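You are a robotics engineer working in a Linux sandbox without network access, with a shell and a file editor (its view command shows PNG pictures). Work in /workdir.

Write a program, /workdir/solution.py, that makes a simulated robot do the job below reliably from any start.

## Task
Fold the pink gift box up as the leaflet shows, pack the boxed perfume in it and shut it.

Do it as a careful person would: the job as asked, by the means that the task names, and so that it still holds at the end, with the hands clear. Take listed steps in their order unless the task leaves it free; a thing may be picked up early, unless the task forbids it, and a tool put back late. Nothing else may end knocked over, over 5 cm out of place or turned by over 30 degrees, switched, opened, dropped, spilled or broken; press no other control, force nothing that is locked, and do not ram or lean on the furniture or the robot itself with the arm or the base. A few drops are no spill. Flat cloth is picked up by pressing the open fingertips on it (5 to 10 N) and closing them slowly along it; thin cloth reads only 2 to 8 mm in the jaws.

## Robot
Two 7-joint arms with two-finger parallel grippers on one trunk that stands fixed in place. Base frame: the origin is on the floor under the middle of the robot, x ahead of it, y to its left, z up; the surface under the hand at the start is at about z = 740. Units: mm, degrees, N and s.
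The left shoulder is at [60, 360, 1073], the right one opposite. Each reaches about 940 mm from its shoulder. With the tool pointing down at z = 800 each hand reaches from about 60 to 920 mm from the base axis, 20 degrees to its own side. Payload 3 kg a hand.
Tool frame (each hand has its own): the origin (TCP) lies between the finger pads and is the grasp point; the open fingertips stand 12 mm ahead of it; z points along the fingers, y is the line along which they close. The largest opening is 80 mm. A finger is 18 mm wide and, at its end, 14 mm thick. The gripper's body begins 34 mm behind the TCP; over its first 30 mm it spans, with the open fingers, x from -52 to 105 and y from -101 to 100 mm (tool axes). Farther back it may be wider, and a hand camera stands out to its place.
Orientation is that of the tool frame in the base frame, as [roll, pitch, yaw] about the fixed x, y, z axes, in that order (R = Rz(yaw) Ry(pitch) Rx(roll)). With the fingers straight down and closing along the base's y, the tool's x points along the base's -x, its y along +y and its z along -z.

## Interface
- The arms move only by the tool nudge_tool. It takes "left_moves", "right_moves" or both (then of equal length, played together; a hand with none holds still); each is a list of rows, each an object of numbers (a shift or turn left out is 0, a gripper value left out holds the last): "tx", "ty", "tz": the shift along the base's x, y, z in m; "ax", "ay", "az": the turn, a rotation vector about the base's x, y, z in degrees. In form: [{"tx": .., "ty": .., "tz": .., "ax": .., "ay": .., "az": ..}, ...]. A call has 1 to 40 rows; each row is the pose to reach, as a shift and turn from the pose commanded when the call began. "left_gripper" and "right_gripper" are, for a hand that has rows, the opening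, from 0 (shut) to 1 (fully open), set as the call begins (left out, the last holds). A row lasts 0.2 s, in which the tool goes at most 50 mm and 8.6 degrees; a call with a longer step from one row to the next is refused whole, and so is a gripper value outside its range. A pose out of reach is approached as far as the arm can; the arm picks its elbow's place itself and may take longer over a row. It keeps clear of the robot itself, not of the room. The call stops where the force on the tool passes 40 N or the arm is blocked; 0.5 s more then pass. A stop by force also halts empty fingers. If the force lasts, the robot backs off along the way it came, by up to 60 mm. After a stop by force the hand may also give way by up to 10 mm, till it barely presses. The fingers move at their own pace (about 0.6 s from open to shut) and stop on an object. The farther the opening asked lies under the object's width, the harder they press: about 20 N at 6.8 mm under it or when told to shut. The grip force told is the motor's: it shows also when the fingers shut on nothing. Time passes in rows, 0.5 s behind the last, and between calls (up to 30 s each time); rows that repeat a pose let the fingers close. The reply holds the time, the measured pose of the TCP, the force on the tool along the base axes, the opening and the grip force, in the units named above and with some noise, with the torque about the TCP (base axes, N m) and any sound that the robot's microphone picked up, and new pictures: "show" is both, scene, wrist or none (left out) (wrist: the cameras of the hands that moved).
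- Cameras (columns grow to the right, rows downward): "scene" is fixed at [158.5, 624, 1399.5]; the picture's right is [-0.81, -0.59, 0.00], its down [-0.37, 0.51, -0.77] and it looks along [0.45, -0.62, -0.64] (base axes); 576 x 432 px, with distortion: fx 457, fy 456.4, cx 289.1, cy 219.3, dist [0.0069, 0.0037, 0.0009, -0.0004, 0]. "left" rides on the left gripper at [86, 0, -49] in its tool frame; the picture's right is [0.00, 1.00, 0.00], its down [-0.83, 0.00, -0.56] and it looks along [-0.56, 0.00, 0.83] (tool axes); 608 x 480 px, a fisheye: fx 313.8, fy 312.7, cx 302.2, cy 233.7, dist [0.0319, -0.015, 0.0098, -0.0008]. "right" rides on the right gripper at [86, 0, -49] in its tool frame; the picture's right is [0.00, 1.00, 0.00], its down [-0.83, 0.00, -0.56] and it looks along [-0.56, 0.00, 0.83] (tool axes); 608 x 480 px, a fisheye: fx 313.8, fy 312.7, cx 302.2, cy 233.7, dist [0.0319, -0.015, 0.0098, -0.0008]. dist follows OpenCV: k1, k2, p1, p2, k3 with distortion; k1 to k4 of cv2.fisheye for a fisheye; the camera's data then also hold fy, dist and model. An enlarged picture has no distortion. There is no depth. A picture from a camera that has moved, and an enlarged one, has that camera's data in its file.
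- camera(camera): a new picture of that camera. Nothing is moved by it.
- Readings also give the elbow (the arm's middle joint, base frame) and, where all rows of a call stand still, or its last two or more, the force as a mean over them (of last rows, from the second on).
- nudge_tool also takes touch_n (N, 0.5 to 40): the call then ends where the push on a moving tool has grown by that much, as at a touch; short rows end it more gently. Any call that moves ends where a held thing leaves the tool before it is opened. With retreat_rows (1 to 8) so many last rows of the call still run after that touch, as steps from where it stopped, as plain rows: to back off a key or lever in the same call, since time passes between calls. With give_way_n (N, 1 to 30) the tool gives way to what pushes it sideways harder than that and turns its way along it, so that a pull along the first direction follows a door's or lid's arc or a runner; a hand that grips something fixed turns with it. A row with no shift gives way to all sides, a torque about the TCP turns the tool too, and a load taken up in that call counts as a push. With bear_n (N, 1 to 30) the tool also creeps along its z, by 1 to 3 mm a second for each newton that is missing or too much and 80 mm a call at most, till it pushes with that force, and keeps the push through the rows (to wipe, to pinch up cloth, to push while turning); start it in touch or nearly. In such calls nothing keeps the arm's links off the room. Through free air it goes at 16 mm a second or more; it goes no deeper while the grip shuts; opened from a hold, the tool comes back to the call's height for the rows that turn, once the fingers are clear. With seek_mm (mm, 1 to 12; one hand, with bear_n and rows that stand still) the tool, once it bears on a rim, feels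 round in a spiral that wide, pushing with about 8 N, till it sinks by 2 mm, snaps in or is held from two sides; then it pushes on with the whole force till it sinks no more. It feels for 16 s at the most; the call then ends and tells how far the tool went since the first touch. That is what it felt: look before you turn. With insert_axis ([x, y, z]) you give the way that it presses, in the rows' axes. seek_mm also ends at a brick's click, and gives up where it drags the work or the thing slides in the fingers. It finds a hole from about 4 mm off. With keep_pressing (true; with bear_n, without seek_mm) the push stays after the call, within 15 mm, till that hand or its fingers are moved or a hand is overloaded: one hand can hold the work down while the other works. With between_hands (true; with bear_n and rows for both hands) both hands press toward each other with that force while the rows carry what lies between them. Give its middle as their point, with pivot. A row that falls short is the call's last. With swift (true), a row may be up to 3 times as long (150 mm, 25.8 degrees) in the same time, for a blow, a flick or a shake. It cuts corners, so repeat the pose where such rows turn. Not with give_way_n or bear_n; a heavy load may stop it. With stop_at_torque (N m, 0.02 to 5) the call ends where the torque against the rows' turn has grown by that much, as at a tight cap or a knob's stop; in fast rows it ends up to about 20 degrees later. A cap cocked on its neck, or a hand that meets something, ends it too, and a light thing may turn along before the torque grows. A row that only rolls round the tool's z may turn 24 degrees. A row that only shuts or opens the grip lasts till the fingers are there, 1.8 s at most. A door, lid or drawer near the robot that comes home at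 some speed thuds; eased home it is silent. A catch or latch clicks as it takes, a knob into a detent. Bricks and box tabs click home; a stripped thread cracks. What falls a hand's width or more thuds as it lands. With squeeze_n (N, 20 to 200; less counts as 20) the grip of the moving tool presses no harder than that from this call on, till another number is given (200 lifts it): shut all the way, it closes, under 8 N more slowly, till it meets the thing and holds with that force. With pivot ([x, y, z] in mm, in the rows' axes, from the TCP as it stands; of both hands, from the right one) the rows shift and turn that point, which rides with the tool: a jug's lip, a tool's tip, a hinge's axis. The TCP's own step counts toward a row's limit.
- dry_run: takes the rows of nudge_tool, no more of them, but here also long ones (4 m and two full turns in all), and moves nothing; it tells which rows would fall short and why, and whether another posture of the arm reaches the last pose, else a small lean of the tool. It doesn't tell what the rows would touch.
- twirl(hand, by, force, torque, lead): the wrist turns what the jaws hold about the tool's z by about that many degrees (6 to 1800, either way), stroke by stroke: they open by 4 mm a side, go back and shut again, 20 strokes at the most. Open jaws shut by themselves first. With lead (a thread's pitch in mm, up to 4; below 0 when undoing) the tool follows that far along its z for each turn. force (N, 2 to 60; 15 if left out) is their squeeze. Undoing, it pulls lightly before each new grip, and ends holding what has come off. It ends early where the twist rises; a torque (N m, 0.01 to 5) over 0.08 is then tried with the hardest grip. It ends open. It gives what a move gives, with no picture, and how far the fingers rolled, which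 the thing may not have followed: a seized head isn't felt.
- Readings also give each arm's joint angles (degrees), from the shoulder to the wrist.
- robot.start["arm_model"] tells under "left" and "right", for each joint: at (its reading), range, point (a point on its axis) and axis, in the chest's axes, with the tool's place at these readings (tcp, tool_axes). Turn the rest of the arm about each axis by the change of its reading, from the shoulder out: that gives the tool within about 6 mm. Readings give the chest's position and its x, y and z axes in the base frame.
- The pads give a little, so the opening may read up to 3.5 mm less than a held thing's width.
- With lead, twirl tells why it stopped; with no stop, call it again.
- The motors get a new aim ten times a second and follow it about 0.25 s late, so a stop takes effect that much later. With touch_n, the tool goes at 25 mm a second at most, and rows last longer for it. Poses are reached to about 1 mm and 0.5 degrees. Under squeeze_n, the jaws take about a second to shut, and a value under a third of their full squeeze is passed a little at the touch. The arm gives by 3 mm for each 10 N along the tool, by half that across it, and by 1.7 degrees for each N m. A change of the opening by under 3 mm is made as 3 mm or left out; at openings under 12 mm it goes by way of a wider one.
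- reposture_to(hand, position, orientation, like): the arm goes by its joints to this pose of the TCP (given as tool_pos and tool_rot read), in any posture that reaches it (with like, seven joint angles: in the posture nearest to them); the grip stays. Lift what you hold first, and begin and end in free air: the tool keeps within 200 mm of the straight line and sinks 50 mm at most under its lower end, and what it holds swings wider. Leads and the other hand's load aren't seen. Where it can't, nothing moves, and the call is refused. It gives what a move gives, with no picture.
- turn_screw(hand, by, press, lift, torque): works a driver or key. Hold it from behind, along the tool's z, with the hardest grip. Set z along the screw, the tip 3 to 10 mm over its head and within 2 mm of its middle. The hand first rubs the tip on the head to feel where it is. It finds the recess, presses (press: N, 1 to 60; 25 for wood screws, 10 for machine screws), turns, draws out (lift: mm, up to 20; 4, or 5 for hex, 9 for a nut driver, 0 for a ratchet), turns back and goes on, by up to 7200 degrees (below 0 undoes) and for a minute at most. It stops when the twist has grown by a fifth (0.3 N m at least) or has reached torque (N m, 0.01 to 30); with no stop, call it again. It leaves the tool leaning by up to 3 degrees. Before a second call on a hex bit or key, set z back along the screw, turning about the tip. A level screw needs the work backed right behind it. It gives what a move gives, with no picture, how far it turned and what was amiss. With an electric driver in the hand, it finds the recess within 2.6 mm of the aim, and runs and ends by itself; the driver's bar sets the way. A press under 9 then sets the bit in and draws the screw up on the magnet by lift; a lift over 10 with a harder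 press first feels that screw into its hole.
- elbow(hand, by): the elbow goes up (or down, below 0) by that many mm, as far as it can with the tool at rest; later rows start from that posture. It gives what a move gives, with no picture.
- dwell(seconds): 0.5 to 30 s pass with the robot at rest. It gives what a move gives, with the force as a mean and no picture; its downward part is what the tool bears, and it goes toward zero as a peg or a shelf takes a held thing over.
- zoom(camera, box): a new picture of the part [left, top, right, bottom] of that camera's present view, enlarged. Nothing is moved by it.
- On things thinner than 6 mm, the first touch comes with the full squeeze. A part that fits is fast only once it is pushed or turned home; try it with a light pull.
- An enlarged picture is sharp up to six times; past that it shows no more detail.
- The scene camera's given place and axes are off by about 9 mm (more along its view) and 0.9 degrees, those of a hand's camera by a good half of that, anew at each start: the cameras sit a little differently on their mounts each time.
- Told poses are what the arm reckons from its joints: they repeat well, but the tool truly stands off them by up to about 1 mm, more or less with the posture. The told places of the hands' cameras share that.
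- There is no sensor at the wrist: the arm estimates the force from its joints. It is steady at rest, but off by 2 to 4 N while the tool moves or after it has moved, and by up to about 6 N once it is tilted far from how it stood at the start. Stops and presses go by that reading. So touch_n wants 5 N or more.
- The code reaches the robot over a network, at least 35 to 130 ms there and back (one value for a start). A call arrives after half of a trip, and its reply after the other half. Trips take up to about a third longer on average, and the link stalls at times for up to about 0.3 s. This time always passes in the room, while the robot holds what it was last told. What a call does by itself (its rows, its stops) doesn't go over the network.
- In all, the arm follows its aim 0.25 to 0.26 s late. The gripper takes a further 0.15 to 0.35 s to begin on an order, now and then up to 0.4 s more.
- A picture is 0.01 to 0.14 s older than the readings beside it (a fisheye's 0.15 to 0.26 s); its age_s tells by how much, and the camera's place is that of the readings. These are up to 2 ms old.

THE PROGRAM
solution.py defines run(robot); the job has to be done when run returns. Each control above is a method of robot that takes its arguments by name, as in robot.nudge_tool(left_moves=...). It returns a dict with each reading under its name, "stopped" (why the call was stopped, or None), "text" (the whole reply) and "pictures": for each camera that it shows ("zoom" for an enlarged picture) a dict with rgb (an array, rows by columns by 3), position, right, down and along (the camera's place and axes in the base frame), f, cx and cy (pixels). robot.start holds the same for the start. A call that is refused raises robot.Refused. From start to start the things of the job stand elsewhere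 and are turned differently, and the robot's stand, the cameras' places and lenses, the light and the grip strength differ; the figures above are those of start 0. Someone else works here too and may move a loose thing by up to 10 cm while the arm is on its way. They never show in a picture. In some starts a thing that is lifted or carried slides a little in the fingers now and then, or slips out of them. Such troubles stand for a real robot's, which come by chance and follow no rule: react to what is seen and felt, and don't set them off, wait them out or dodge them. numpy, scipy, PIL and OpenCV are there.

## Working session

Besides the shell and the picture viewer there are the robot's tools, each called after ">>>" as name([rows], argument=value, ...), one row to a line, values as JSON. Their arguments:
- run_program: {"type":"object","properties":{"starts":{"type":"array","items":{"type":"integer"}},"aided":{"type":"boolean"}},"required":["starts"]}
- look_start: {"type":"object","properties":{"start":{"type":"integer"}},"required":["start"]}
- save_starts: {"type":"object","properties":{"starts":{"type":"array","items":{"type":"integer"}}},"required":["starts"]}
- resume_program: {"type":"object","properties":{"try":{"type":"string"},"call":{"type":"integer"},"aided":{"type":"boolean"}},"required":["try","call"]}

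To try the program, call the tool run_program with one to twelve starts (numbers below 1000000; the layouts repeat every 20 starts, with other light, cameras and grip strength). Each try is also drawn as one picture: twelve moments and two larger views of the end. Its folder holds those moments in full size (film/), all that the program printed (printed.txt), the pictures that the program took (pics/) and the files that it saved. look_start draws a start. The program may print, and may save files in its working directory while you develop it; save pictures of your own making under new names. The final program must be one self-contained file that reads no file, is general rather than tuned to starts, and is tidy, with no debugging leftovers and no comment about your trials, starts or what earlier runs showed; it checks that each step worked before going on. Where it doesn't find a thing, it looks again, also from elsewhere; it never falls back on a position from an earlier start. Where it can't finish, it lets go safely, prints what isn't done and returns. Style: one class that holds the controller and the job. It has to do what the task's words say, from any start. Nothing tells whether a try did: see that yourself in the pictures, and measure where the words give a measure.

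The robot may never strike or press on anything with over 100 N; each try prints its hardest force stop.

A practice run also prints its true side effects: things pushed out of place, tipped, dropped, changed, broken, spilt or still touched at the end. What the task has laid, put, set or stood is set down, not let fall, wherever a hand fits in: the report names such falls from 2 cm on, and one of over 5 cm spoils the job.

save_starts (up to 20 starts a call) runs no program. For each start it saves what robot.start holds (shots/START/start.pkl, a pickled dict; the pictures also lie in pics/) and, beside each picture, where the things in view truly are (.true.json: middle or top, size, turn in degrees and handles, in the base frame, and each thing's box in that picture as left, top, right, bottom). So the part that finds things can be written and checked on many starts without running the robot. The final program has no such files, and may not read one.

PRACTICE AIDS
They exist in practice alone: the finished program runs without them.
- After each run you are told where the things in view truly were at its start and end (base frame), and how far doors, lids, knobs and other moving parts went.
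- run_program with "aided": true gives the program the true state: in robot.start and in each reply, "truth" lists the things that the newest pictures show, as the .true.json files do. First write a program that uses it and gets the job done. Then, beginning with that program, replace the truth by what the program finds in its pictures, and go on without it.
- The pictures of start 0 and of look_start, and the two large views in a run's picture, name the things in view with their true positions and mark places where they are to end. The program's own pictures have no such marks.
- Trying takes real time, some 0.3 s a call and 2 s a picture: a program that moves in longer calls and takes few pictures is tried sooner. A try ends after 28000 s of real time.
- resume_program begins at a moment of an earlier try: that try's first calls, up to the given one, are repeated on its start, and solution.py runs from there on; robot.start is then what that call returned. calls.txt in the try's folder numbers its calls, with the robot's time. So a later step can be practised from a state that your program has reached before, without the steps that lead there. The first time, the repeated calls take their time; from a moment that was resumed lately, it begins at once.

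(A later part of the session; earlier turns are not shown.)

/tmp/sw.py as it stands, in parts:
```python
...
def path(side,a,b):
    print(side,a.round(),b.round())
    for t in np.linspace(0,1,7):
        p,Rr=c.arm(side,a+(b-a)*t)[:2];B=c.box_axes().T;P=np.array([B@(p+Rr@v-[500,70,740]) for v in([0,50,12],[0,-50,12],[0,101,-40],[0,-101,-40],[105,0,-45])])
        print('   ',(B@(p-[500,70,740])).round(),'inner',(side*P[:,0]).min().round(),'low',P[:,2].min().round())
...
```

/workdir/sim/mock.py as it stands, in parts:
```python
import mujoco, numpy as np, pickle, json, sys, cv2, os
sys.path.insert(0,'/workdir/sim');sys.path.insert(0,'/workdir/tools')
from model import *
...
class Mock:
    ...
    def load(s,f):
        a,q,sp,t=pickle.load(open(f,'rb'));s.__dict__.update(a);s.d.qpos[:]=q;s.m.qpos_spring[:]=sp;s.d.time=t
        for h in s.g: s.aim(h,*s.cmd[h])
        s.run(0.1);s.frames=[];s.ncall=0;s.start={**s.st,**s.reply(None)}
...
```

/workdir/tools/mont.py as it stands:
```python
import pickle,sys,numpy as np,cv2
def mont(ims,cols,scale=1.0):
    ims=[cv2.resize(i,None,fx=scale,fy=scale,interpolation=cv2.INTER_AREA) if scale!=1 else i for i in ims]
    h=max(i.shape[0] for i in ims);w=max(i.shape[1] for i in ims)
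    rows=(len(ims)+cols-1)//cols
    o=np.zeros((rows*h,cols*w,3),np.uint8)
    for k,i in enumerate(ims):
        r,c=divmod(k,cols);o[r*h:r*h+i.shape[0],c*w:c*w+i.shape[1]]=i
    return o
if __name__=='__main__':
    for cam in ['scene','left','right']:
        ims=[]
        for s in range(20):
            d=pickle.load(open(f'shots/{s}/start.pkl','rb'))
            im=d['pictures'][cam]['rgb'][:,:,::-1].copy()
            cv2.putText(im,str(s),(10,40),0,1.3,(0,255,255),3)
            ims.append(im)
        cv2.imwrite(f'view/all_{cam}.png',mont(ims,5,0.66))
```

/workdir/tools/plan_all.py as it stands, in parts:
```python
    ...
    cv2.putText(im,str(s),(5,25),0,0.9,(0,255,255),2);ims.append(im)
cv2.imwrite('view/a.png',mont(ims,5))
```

```bash
cd /workdir && c(){ cut -c1-${1:-170}; }; f(){ sed 's/lt=9[0-9] //; s/rt=8[6-9] //; s/li=8[3-6] //; s/ri=9[0-3] //; s/STOP stopped in//; s/; the commanded pose[^|]*//'; }; sed -n '/## lift_walls 0/,/## fold_front_wall/p' runs/043_start15/log.txt | grep -v "stand_by\|swing" | f | c 150 | head -48; for s in 13 15; do sed -n '/## shut_lid 0/,/## shut_lid 1/p' runs/043_start$s/log.txt | grep "tuck_lid\|raise_lid\|shut" | f | sed 's/L F=[^ ]* //' | c 130; done
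```

```text
## lift_walls 0
[41] tip_blank_up:187 t=64 L p=-171,200,142 o=30.0 F=-0,1,-1 R p=10,-86,82 o=79.8 F=1,0,1 |  | d=-0,0,-0
[42] press:517 t=66 R p=10,-86,15 o=79.5 F=4,-1,16 |  | d=-0,0,-0
[43] press:518 t=68 R p=10,-86,15 o=79.5 F=7,-2,24 bear=24 |  | d=-0,0,-0
[44] tip_blank_up:191 t=70 L p=-110,232,13 o=29.8 F=-2,-1,6 R F=7,-2,24 |  | d=-0,0,-0
[45] tip_blank_up:193 t=72 L p=-95,234,14 o=29.5 F=-8,3,-1 R F=6,-2,24 |  | d=1,1,-1
[46] tip_blank_up:196 t=75 L p=-86,139,222 o=30.0 F=-1,-1,1 R F=-1,-2,2  row 13 (right hand):  at 40 N  |  | d=3,1,-3
[47] let_go:629 t=76 L p=-86,141,222 o=50.0 F=-1,-0,-1 R F=-1,-2,4 |  | d=4,3,-3
[48] let_go:631 t=78 L p=-85,140,270 o=50.0 F=-2,-0,0 R F=-0,-2,4 |  | d=4,3,-3
[53] release:597 t=86 R p=10,-84,95 o=79.8 F=-0,0,-2 |  | d=4,3,-3
   q l -108,49,120,159,-48,62,-14 sw=44 r -72,50,108,148,-53,65,8 sw=49 place 415,70,-90
## FAILED
## lift_walls 1
[57] tip_blank_up:187 t=91 L p=-170,199,142 o=29.5 F=-2,-1,-0 R p=10,-86,82 o=79.8 F=1,-0,1 |  | d=0,0,-0
[58] press:517 t=93 R p=10,-86,15 o=80.0 F=7,-2,18 |  | d=0,0,0 tilt=1
[59] press:518 t=95 R p=10,-86,15 o=80.0 F=7,-3,24 bear=24 |  | d=-0,-0,0 tilt=1
[60] tip_blank_up:191 t=97 L p=-112,233,13 o=29.8 F=-3,-2,7 R F=8,-2,24 |  | d=-0,0,0 tilt=1
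[61] tip_blank_up:193 t=99 L p=-96,234,13 o=29.0 F=-7,4,-1 R F=7,-2,23 |  | d=1,1,-1 tilt=1
[62] tip_blank_up:196 t=103 L p=-89,26,288 o=29.5 F=-3,1,-0 R F=5,-0,24 |  | d=3,2,-2 tilt=2
[63] tip_blank_up:197 t=106 L p=-89,25,288 o=29.5 F=-2,2,0 R p=9,-85,15 o=79.2 F=5,-1,24 |  | d=3,2,-2 tilt=2
[64] tip_blank_up:198 t=109 L p=-128,203,138 o=29.5 F=-1,1,0 R F=6,-0,24 |  | d=3,2,-2 tilt=2
[65] tip_blank_up:199 t=111 L p=-206,201,179 o=80.0 F=-1,0,0 R F=3,1,24 |  | d=3,2,-2 tilt=2
[67] release:597 t=114 R p=10,-88,86 o=79.8 F=-0,2,-0 | F=8 | d=1,-1,1
   q l -66,52,72,122,-20,42,11 sw=49 r -4,36,57,133,-53,38,96 sw=29 place 420,63,-95
## FAILED
## lift_walls 2
[72] tip_blank_up:187 t=122 L p=-170,199,141 o=30.5 F=-2,0,-1 R p=10,-86,82 o=79.8 F=1,-1,-0 | F=8 | d=-0,-0,0
[73] press:517 t=124 R p=10,-86,15 o=79.8 F=4,-2,18 | F=5 | d=-0,-0,0 tilt=5
[74] press:518 t=126 R p=10,-86,15 o=79.8 F=6,-3,24 bear=24 | F=5 | d=-0,-0,0 tilt=5
[75] tip_blank_up:191 t=128 L p=-111,232,13 o=30.2 F=-3,-4,6 R F=6,-2,24 | F=5 | d=-1,-0,-0 tilt=5
[76] tip_blank_up:193 t=130 L p=-95,233,13 o=29.8 F=-6,-0,0 R F=2,-1,23 | F=4 | d=2,1,-2 tilt=4
[77] tip_blank_up:196 t=133 L p=-90,26,289 o=30.0 F=-6,1,0 R F=8,1,24 | F=56 B=11 LID=8 | d=5,2,-3 tilt=62
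[78] tip_blank_up:197 t=137 L p=-89,26,289 o=30.0 F=-5,3,1 R p=9,-84,16 o=79.5 F=7,1,24 | F=56 B=10 LID=8 | d=5,2,-3 tilt=62
[79] tip_blank_up:198 t=140 L p=-128,204,138 o=30.5 F=-1,-1,-0 R F=3,3,24 | F=15 | d=3,3,-3 tilt=16
[80] tip_blank_up:199 t=141 L p=-207,201,180 o=80.0 F=-1,1,-0 R F=2,3,23 | F=15 | d=3,3,-3 tilt=16
[82] lift_back_wall:212 t=144 L p=-31,243,89 o=80.0 F=-2,-1,1 R F=-0,3,22 | F=15 | d=0,0,0 tilt=16
[83] release:597 t=146 R p=11,-89,85 o=79.8 F=1,1,-0 | F=22 | d=0,-4,1 tilt=11
[84] press:517 t=148 R p=30,-18,17 o=79.8 F=2,0,14 | F=22 B=11 LID=8 | d=-0,-4,1
[85] press:518 t=150 R p=30,-18,17 o=79.8 F=6,-3,20 bear=20 | F=22 B=11 LID=8 | d=-0,-4,1
[86] lift_back_wall:215 t=152 L p=-32,29,219 o=80.0 F=-1,2,0 R F=5,-3,20 | F=22 B=94 LID=9 | d=-1,-4,1
[87] lift_back_wall:216 t=155 L p=-32,30,219 o=80.0 F=-1,2,-0 R p=29,-18,17 o=79.8 F=5,-3,20 | F=22 B=94 LID=9 | d=-1,-4,1
[88] lift_back_wall:217 t=158 L p=-134,213,148 o=80.0 F=1,-2,1 R F=6,-3,21 | F=22 B=46 | d=-1,-4,1
[89] release:597 t=160 R p=30,-18,89 o=79.8 F=1,1,0 | F=22 B=46 | d=-1,-5,1
   q l -100,47,114,153,-49,62,-20 sw=45 r -82,41,116,152,-45,58,10 sw=39 place 417,60,-96
## bring_to_work_place 0
[93] slide:530 t=165 L p=-175,-0,181 o=0.0 F=-1,-1,-0 R p=174,-1,182 o=55.8 F=-1,0,0 |  | d=0,0,0
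[96] slide:535 t=167 L p=-175,0,15 o=0.0 F=-2,-1,9 R p=175,-0,15 o=0.0 F=4,-4,14 | B=46 | d=-0,1,0
[97] slide:539 t=168 L p=-165,-49,16 o=0.0 F=-2,1,-1 R p=184,-88,16 o=0.0 F=1,0,1  row 2 (right hand):  at 40 N  | B=46 | d=10,-67,-7
## shut_lid 0
[291] raise_lid:487 t=523 R p=0,166,115 o=39.8 F=-1,0,1 | LID=-55 TUCK=74 lw=94 rw=94 | d=0,0,0
[292] raise_lid:488 t=526 R p=-0,4,135 o=39.8 F=-0,3,3 | LID=43 TUCK=74 lw=114 rw=94 | d=-0,-0,-0
[293] raise_lid:489 t=529 L p=-90,-8,71 o=57.1 F=2,4,18 R p=0,3,134 o=39.8 F=-0,2,2 | LID=44 TUCK=74 lw=111 rw=94 | d=-0,-0,-0
[294] raise_lid:490 t=531 R p=-0,75,234 o=39.8 F=-1,-0,-0 | LID=43 TUCK=74 lw=111 rw=94 | d=-0,-0,-0
[297] tuck_lid:501 t=536 R p=-1,-30,150 o=79.6 F=-0,-2,5 | LID=10 TUCK=146 lw=94 rw=94 | d=-0,-0,-0
[298] tuck_lid:502 t=537 R p=1,-57,126 o=79.8 F=-0,-1,2 | LID=20 TUCK=136 lw=96 rw=94 | d=-0,-0,-0
[299] tuck_lid:503 t=539 R p=1,-40,127 o=58.9 F=1,-2,5 | LID=14 TUCK=138 lw=95 rw=94 | d=0,0,0
[300] tuck_lid:504 t=540 R p=1,-28,108 o=46.4 F=1,-1,2 | LID=-3 TUCK=106 lw=94 rw=94 | d=-0,0,0
[301] tuck_lid:505 t=543 R p=1,-33,81 o=40.1 F=0,3,4 | LID=10 TUCK=112 lw=94 rw=94 | d=-0,0,0
[302] tuck_lid:506 t=545 R p=1,-8,86 o=40.4 F=-1,-2,1 | B=87 lw=94 | d=-0,0,0
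[303] tuck_lid:508 t=547 R p=1,-13,74 o=40.4 F=-1,-0,1 | B=88 LID=-31 lw=94 | d=-0,0,0
[304] tuck_lid:509 t=549 R p=1,-13,47 o=40.3 F=-0,-2,9 bear=15 | B=88 lw=94 | d=-0,0,0
[305] tuck_lid:510 t=551 R p=2,-14,163 o=40.4 F=-0,0,-1 | LID=-20 TUCK=64 lw=94 rw=94 | d=-0,0,0
[309] shut_lid:477 t=558 L p=-252,0,203 o=80.0 F=3,2,-1 R p=200,-20,232 o=80.0 F=-1,-0,-0 | TUCK=67 lw=94 rw=94 | d=-1,0,0
## shut_lid 1
## shut_lid 0
[364] raise_lid:487 t=643 R p=-1,166,115 o=39.8 F=1,-0,0 | LID=-55 TUCK=73 lw=94 rw=94 | d=0,0,0
[365] raise_lid:488 t=646 R p=1,3,135 o=39.8 F=0,4,4 | LID=44 TUCK=73 lw=111 rw=94 | d=0,0,0
[366] raise_lid:489 t=649 L p=-91,-8,72 o=57.5 F=-2,-0,21 R p=1,3,134 o=39.8 F=-0,2,4 | LID=44 TUCK=73 lw=107 rw=94 | d=0,0,0
[367] raise_lid:490 t=651 R p=1,75,235 o=39.8 F=1,-0,0 | LID=44 TUCK=73 lw=107 rw=94 | d=0,-0,-0
[370] tuck_lid:501 t=655 R p=-1,23,160 o=79.8 F=0,-1,0 | LID=7 TUCK=73 lw=95 rw=94 | d=0,0,0
[371] tuck_lid:502 t=657 R p=1,-56,128 o=80.0 F=3,2,2 | LID=51 TUCK=73 lw=105 rw=94 | d=1,-2,-1
[372] tuck_lid:503 t=660 R p=1,-40,128 o=46.5 F=3,2,2 | LID=51 TUCK=73 lw=102 rw=94 | d=1,-2,-1
[373] tuck_lid:504 t=661 R p=0,-29,110 o=46.2 F=-0,-2,3 | LID=51 TUCK=102 lw=102 rw=94 | d=1,-2,-1
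[374] tuck_lid:505 t=664 R p=0,-33,84 o=40.2 F=-0,-2,5 | LID=70 TUCK=116 lw=98 rw=94 | d=1,-2,-1
[375] tuck_lid:506 t=665 R p=2,-34,93 o=39.8 F=2,-1,0  row 5 (right hand): the held thing left the tool| LID=72 TUCK=103 lw=102 rw
[376] tuck_lid:506 t=667 R p=-1,-10,90 o=40.0 F=0,-3,4 | LID=76 TUCK=100 lw=110 rw=94 | d=1,-2,-1
[377] tuck_lid:508 t=668 R p=-1,-13,90 o=40.0 F=9,-1,34 | LID=79 TUCK=98 lw=124 rw=94 | d=1,-2,-1
[378] tuck_lid:509 t=671 R p=-1,-13,91 o=39.5 F=3,1,15 bear=15 | LID=79 TUCK=98 lw=124 rw=94 | d=1,-2,-1
[379] tuck_lid:510 t=672 R p=-0,-15,206 o=39.8 F=0,-1,1 | LID=79 TUCK=98 lw=124 rw=94 | d=1,-2,-1
[383] shut_lid:477 t=679 L p=-252,0,202 o=79.5 F=-1,-2,-1 R p=200,-20,232 o=79.8 F=1,-1,2 | LID=78 lw=94 rw=94 | d=1,-1,-1
## shut_lid 1
```

```bash
cd /workdir && cat > tools/locks.py <<'EOF'
import re,sys
for d in sys.argv[1:]:
    out=[]
    for l in open(d+'/log.txt'):
        if l.startswith('## fold_side'): out.append('\n   '+l[17:].strip()+':')
        if ('bear=' in l or 'click' in l or 'STOP' in l) and re.search(r'\] (press:3\d\d|press:4[01]\d|lock_side)',l):
            g=lambda k:(re.search(k+r'=(-?[\d.]+)',l) or [0,'-'])[1]
            F=re.search(r'o=[\d.-]+ F=[-\d]+,[-\d]+,([-\d]+)',l)[1]
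            out.append(f"[o{g(' o')} F{F} B{g(' B')} t{g(' rt') if '(1' in ''.join(out).split(chr(10))[-1][:8] else g(' lt')}{' CLICK' if 'click' in l else ''}{' STOP' if 'N ' in l else ' left' if 'STOP' in l else ''}]")
    print(d,''.join(out))
EOF
python tools/locks.py runs/043_start*; grep -h "STOP" runs/043_start12/log.txt | cut -c1-220; for s in 5 7 12 13 16 17; do echo $s $(grep -c "slide:539" runs/043_start$s/log.txt) $(grep "slide:540" runs/043_start$s/log.txt | sed 's/.*d=//' | tr '\n' ' '); done
```

```text
runs/043_start12 
   (1,) 0:[o11.5 F24 B82 t69][o10.2 F21 B88 t- CLICK][o12.8 F25 B88 t-]
   (-1,) 0:[o16.8 F-1 B88 t70 left][o10.8 F24 B88 t70][o10.8 F2 B88 t70 STOP][o11.0 F22 B88 t70][o9.2 F26 B88 t74][o9.5 F10 B- t80 CLICK][o9.5 F27 B- t-][o12.5 F24 B- t-]
runs/043_start13 
   (1,) 0:[o14.5 F0 B80 t56 left][o11.3 F24 B82 t70][o9.3 F24 B86 t81 CLICK][o13.3 F23 B88 t-]
   (-1,) 0:[o17.3 F0 B88 t70 left][o11.6 F22 B88 t70][o10.2 F7 B- t82 CLICK][o10.0 F24 B- t-][o13.1 F25 B- t-]
runs/043_start15 
   (1,) 0:[o17.0 F0 B80 t64 left][o11.0 F3 B82 t68 STOP]
   (1,) 1:[o11.0 F24 B83 t70][o10.8 F12 B83 t80 CLICK][o10.8 F23 B88 t-][o14.0 F24 B88 t-]
   (-1,) 0:[o14.2 F1 B88 t70 left][o11.2 F4 B- t81 CLICK][o11.2 F26 B- t-][o11.2 F25 B- t-]
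runs/043_start16 
   (1,) 0:[o15.6 F4 B80 t67 left][o9.0 F24 B82 t67][o9.0 F24 B82 t71][o9.0 F26 B82 t69][o9.3 F28 B83 t76][o10.5 F13 B83 t80 CLICK][o11.1 F31 B88 t-][o13.5 F24 B88 t-]
   (-1,) 0:[o32.7 F-0 B88 t99 left][o15.0 F-0 B88 t74 left][o14.4 F0 B88 t73 left][o11.7 F25 B88 t70][o9.6 F7 B- t80 CLICK][o10.2 F23 B- t-][o12.6 F25 B- t-]
runs/043_start17 
   (1,) 0:[o17.5 F-0 B80 t64 left][o10.6 F23 B82 t75][o2.9 F15 B83 t80 CLICK][o14.0 F25 B88 t-]
   (-1,) 0:[o9.2 F-1 B87 t72 left][o9.4 F23 B88 t80 CLICK][o13.4 F25 B- t-]
runs/043_start5 
   (1,) 0:[o11.1 F23 B83 t81 CLICK][o14.1 F26 B88 t-]
   (-1,) 0:[o24.4 F2 B88 t86 left][o9.2 F1 B88 t74 left][o9.2 F24 B88 t75][o11.1 F12 B- t80 CLICK][o11.8 F25 B- t-][o14.3 F25 B- t-]
runs/043_start6 
   (1,) 0:[o10.8 F23 B82 t72][o10.8 F22 B84 t88 CLICK][o14.0 F25 B88 t-]
   (-1,) 0:[o17.2 F-1 B88 t70 left][o11.2 F24 B88 t70][o10.4 F24 B88 t70][o9.2 F26 B88 t77][o9.6 F13 B- t80 CLICK][o9.6 F29 B- t-][o14.0 F25 B- t-]
runs/043_start7 
   (1,) 0:[o10.9 F24 B82 t69][o10.8 F23 B83 t84 CLICK][o13.9 F25 B88 t-]
   (-1,) 0:[o31.0 F1 B88 t99 left][o12.9 F24 B88 t70][o10.7 F2 B88 t77 left][o11.5 F24 B- t- CLICK][o13.9 F27 B- t-]
[210] lock_side_wall:394 t=385 L p=-85,0,34 o=16.8 F=0,1,-1 R F=1,3,14 STOP stopped in row 3 (left hand): the held thing left the tool; the commanded pose is now the measured one | B=88 lt=70 li=109 | d=0,-0,-1
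[216] press:390 t=393 L p=-85,1,29 o=10.8 F=1,-0,2 R p=54,-54,43 o=3.0 F=-1,1,-0 STOP stopped (left hand):  at 40 N  | B=88 lt=70 li=109 | d=0,-0,-0
5 2 -4,3,-4
7 3 -30,1,-11 -0,-7,-1
12 4 13,6,14 7,0,3 1,-8,1
13 2 -1,-4,1 -0,-9,-0
16 4 -55,1,-16 -12,-2,-4 1,-8,-2
17 2 -5,2,1 1,3,-0
```

```bash
cd /workdir && cat > tools/data.py <<'EOF'
import pickle,glob,json,numpy as np,cv2,sys
sys.path.insert(0,'/workdir/tools')
from mont import mont
def looks(d,load=True):
    R=pickle.load(open(d+'/looks.pkl','rb'));F=[f for f in sorted(glob.glob(d+'/pics/*.png')) if '/000_' not in f];k=0
    for r in R:
        for s in r['shots']:
            s['file']=f=F[k];k+=1
            assert f.endswith({-1:'left',1:'right'}[s['side']]+'.png'),(f,s)
            if load:
                p=json.load(open(f[:-4]+'.json'));p['rgb']=np.ascontiguousarray(cv2.imread(f)[:,:,::-1]);p['side']=s['side'];s['pic']=p
    return R
EOF
python - <<'EOF'
import sys;sys.path.insert(0,'/workdir/tools')
from data import *
R=looks('runs/043_start7')
ims=[]
for i,r in enumerate(R):
    print(i,r['kind'],r['step'],[s['side'] for s in r['shots']],r.get('folds'),end=' ;; ')
    for s in r['shots']:
        im=s['pic']['rgb'][:,:,::-1].copy();cv2.putText(im,str(i),(10,50),0,1.6,(0,255,255),3);ims.append(im)
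print(len(ims));print({k:v for k,v in R[0]['shots'][0]['pic'].items() if k!='rgb'})
cv2.imwrite('view/a.png',mont(ims[:30],6,0.5));cv2.imwrite('view/b.png',mont(ims[30:],6,0.5))
EOF
```

```text
0 survey survey [-1, 1, -1, 1, -1, 1] None ;; 1 perfume park_perfume [1] None ;; 2 perfume park_perfume [1] None ;; 3 perfume park_perfume [1] None ;; 4 perfume park_perfume [1] None ;; 5 perfume park_perfume [1] None ;; 6 look square_blank [-1, 1] None ;; 7 look square_blank [-1, 1] None ;; 8 look lift_walls [-1] {'front wall': (0, 45)} ;; 9 look lift_walls [-1, 1] {'front wall': (0, 60), 'back wall': (0, 70)} ;; 10 look bring_to_work_place [-1, 1] None ;; 11 look bring_to_work_place [-1, 1] None ;; 12 look fold_front_wall [-1] None ;; 13 look fold_front_wall [-1] {'front wall': (0, 110)} ;; 14 look fold_back_wall [-1] {'back wall': (0, 110)} ;; 15 look fold_back_ear(-1,) [-1] {'back wall': (40, 110), 'left back ear': (0, 120)} ;; 16 look fold_front_ear(-1,) [-1] {'left front ear': (0, 120)} ;; 17 look fold_back_ear(1,) [1] None ;; 18 look fold_back_ear(1,) [1] {'back wall': (40, 110)} ;; 19 look fold_back_ear(1,) [1] {'back wall': (40, 110), 'right back ear': (0, 120)} ;; 20 look fold_front_ear(1,) [1] {'right front ear': (0, 120)} ;; 21 look fold_side_wall(1,) [1] {'back wall': (40, 110)} ;; 22 look fold_side_wall(1,) [-1, 1] None ;; 23 look fold_side_wall(1,) [1] None ;; 24 look fold_side_wall(1,) [1] {('right outer wall', 'right wall top', 'right inner wall'): (0, 90)} ;; 25 look fold_side_wall(-1,) [-1, 1] None ;; 26 look fold_side_wall(-1,) [-1] None ;; 27 look fold_side_wall(-1,) [-1] {('left outer wall', 'left wall top', 'left inner wall'): (0, 90)} ;; 28 look fold_wing(-1,) [-1] {'left lid wing': (0, 130)} ;; 29 look fold_wing(1,) [1] None ;; 30 look fold_wing(1,) [1] {'right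 lid wing': (0, 130)} ;; 31 look fold_flap [1] {'lid': (-80, 20), 'tuck flap': (0, 100)} ;; 32 perfume pack_perfume [1] None ;; 33 perfume pack_perfume [1] None ;; 34 perfume pack_perfume [1] None ;; 35 perfume pack_perfume [1] None ;; 36 look pack_perfume [1] {'lid': (-90, 0)} ;; 37 perfume pack_perfume [1] None ;; 38 look shut_lid [1] {'lid': (-60, 60)} ;; 39 look shut_lid [-1, 1] {'lid': (0, 90)} ;; 53
{'position': [399.7, 265.7, 1139.0], 'right': [0.1714, 0.9842, -0.0448], 'down': [0.9326, -0.1474, 0.3294], 'along': [0.3176, -0.0982, -0.9431], 'f': 313.8, 'cx': 302.2, 'cy': 233.7, 'fy': 312.7, 'dist': [0.0319, -0.015, 0.0098, -0.0008], 'model': 'fisheye', 'age_s': 0.19, 'side': -1}
```

View /workdir/view/a.png

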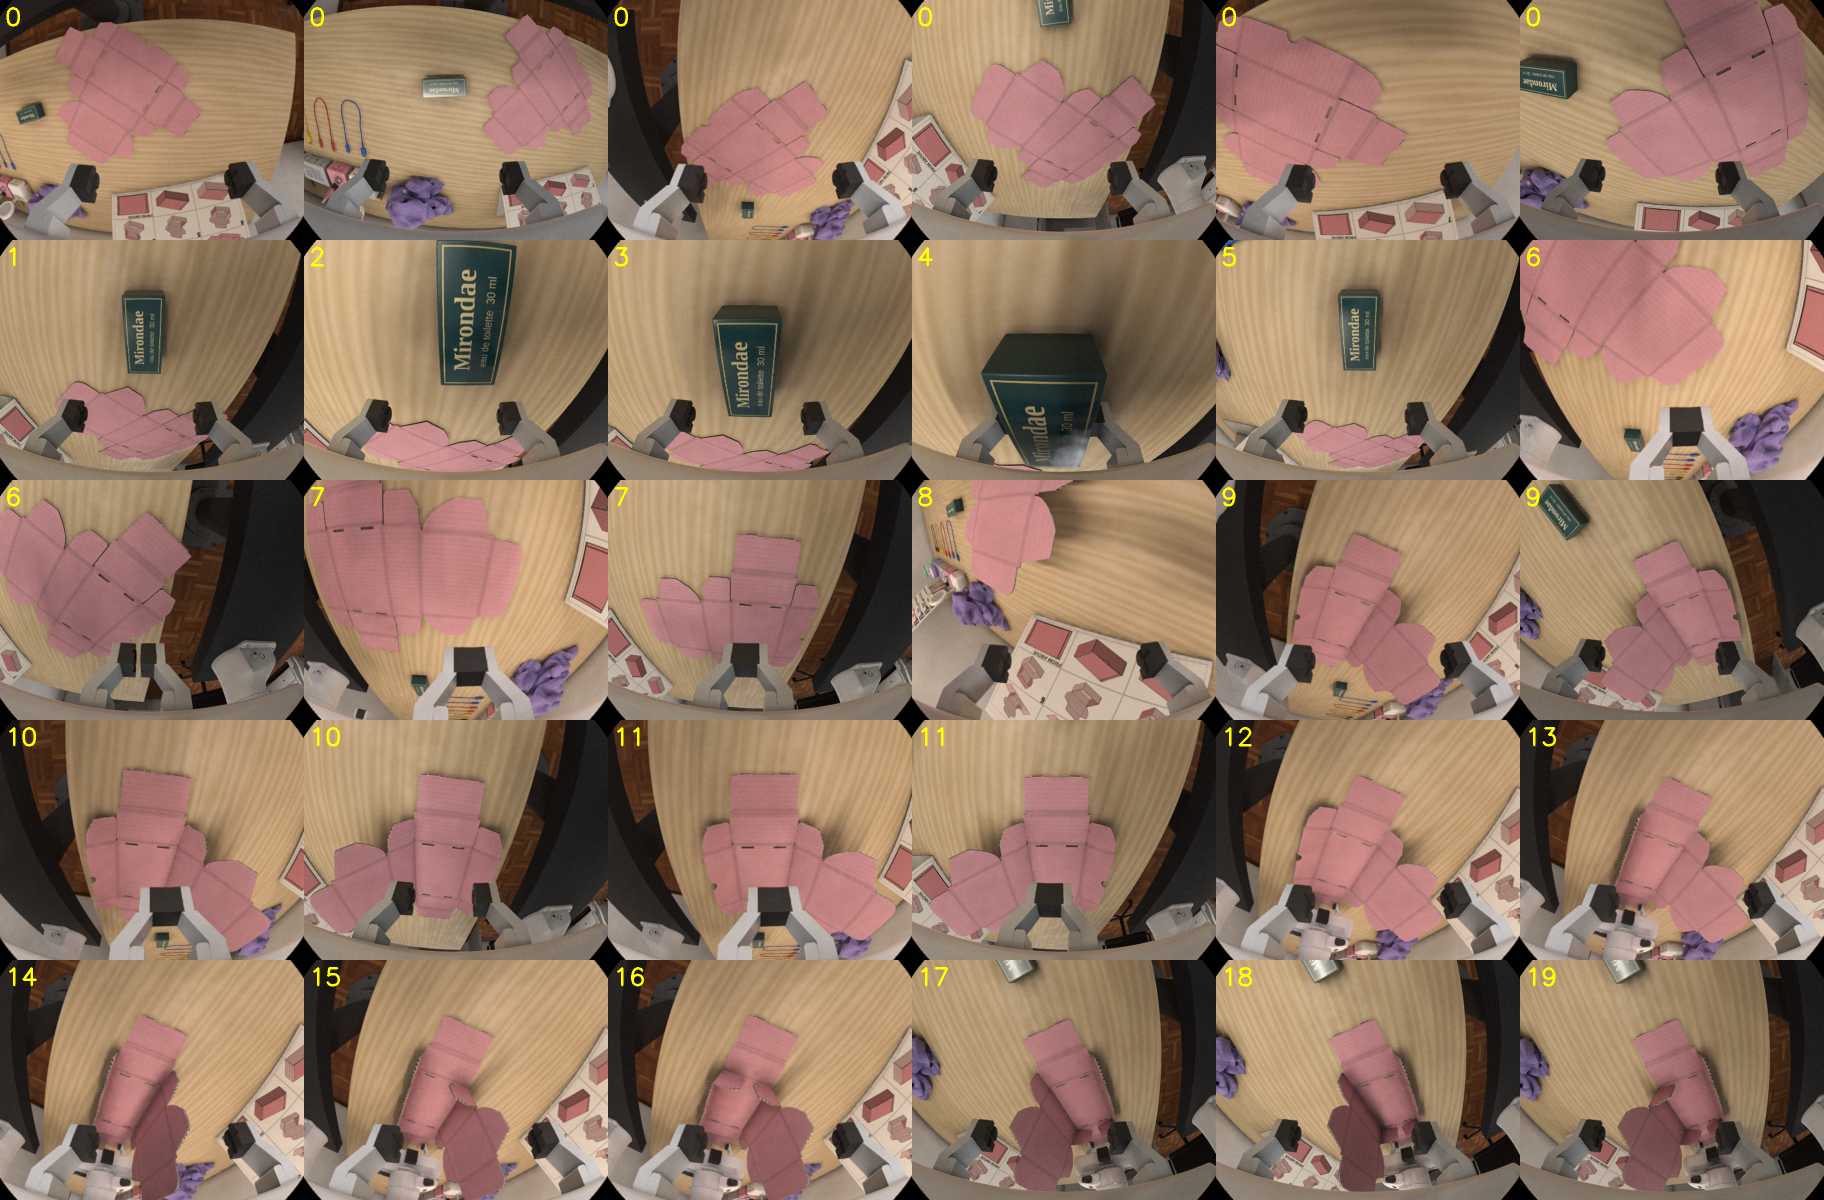

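View /workdir/view/b.png

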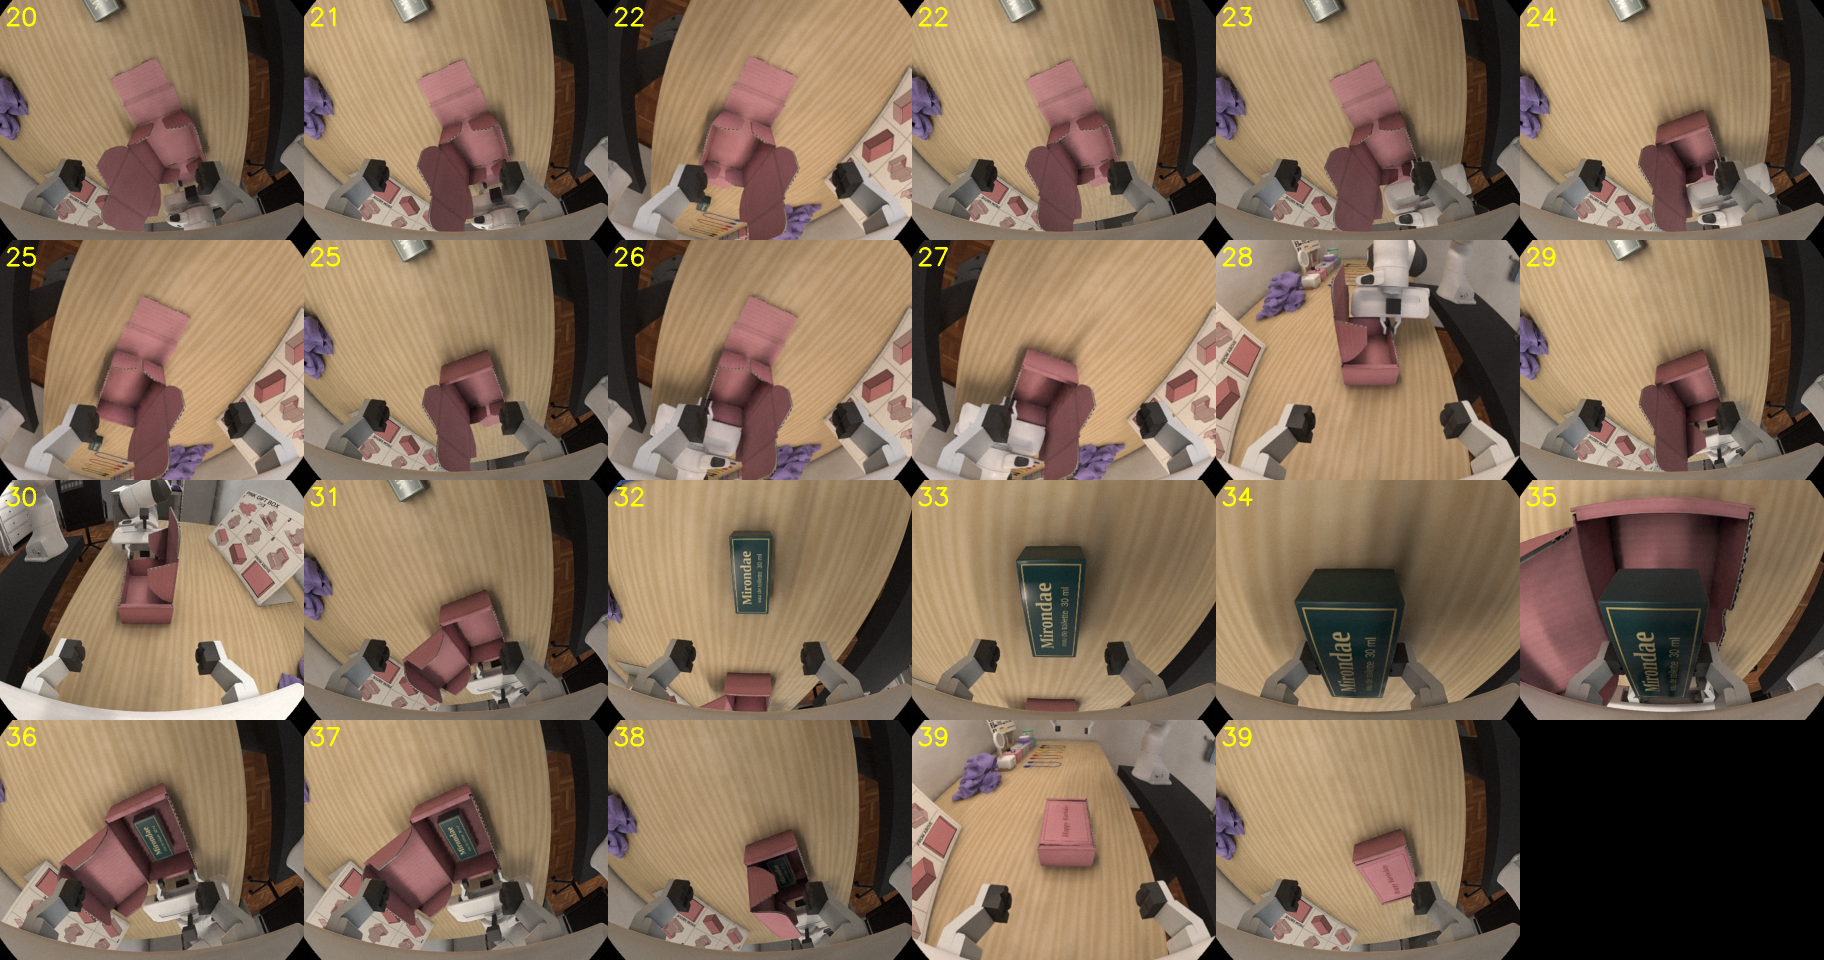

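```bash
cd /workdir && python - <<'EOF'
import sys;sys.path.insert(0,'/workdir/tools')
from data import *
R=looks('runs/043_start7');R2=looks('runs/043_start16')
def crop(r,k,x,y): return cv2.resize(r['shots'][k]['pic']['rgb'][y:y+190,x:x+220,::-1],None,fx=2.5,fy=2.5,interpolation=cv2.INTER_CUBIC)
ims=[crop(R[16],0,170,170),crop(R[24],0,200,200),crop(R[30],0,180,70),crop(R[31],0,190,220),crop(R[39],0,200,130),crop(R[39],1,230,200)]
cv2.imwrite('view/a.png',mont(ims,3))
EOF
```

```text
(no output)
```

View /workdir/view/a.png

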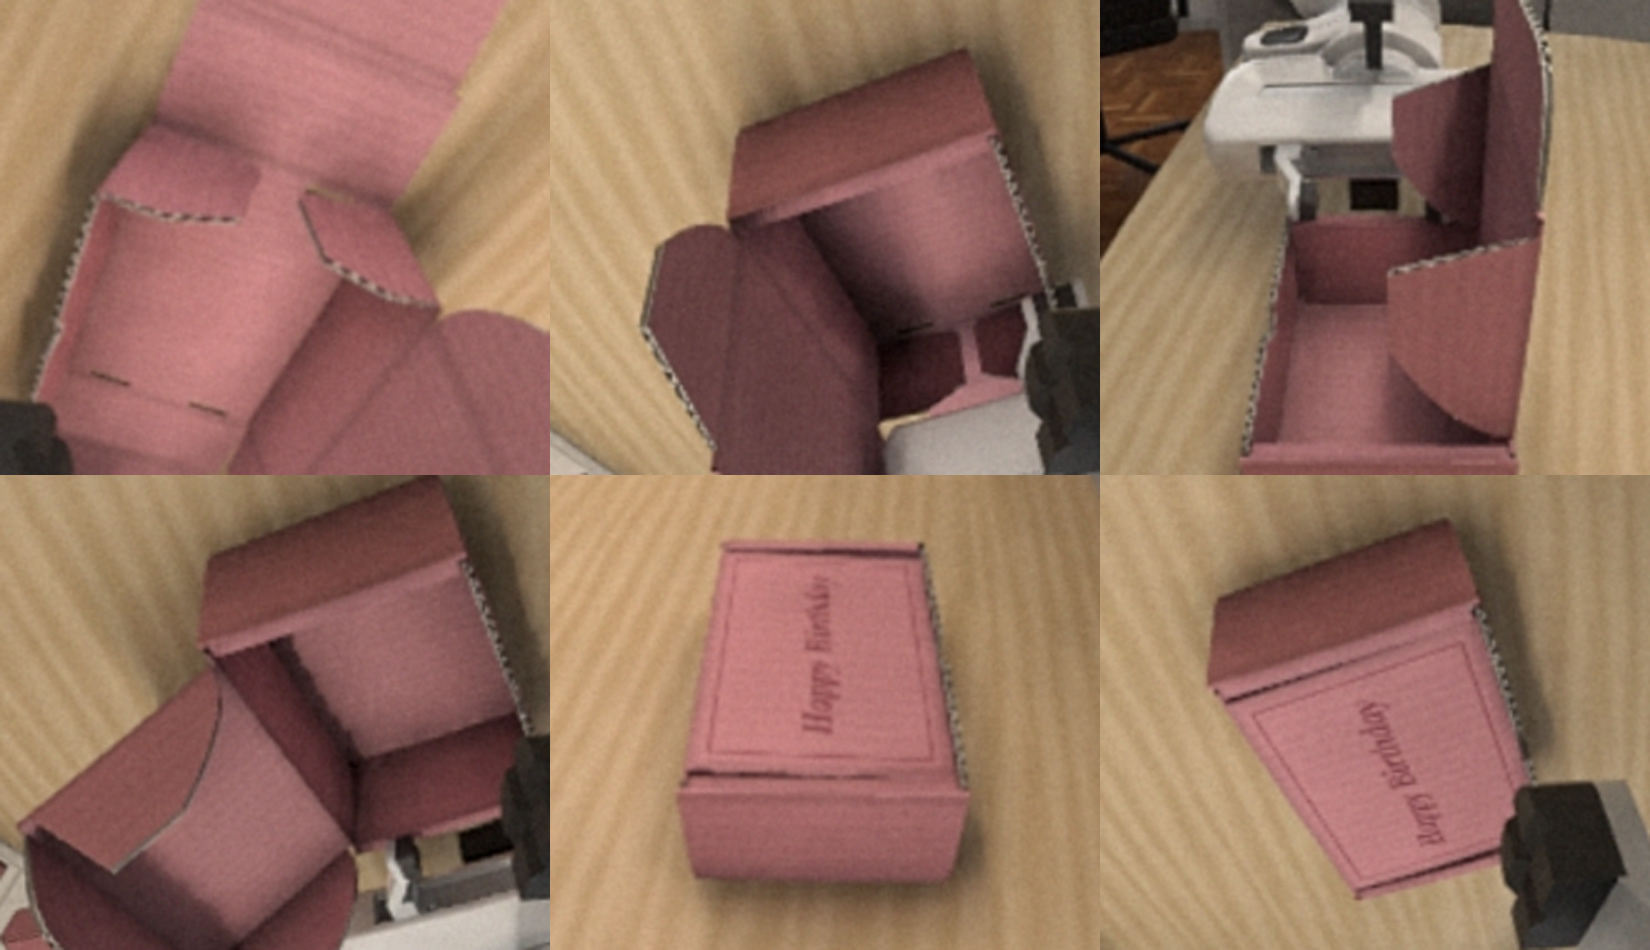

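```bash
cd /workdir && python - <<'EOF'
import sys;sys.path.insert(0,'/workdir/tools')
from data import *
tiles=[]
def hist(ims,label):
    a=np.concatenate([cv2.GaussianBlur(i,(0,0),1.2)[::2,::2].reshape(-1,3) for i in ims]).astype(float)+8
    a=a[a.max(1)>40]
    u=np.log(a[:,0]/a[:,1]);v=np.log(a[:,2]/a[:,1])
    H=np.histogram2d(-v,u,bins=(240,280),range=((-0.6,0.6),(-0.5,0.9)))[0]
    im=cv2.applyColorMap((255*np.log1p(H)/np.log1p(H.max())).astype(np.uint8),cv2.COLORMAP_INFERNO)
    im[120,:]=90;im[:,100]=90
    for k in range(0,280,40): im[116:125,k+20]=255
    for k in range(0,240,40): im[k,96:105]=255
    cv2.putText(im,label,(5,20),0,0.6,(255,255,255),1);return im
for s in (5,6,7,12,13,15,16,17):
    R=looks(f'runs/043_start{s}')
    for side in (-1,1): tiles.append(hist([x['pic']['rgb'] for r in R for x in r['shots'] if x['side']==side],f'{s} {side}'))
cv2.imwrite('view/a.png',mont(tiles,6))
ims=[]
for s in (5,6,12,13,15,16,17):
    R=looks(f'runs/043_start{s}');ims+=[R[0]['shots'][k]['pic']['rgb'][:,:,::-1] for k in (0,1)]
cv2.imwrite('view/b.png',mont(ims,5,0.5))
EOF
```

```text
(no output)
```

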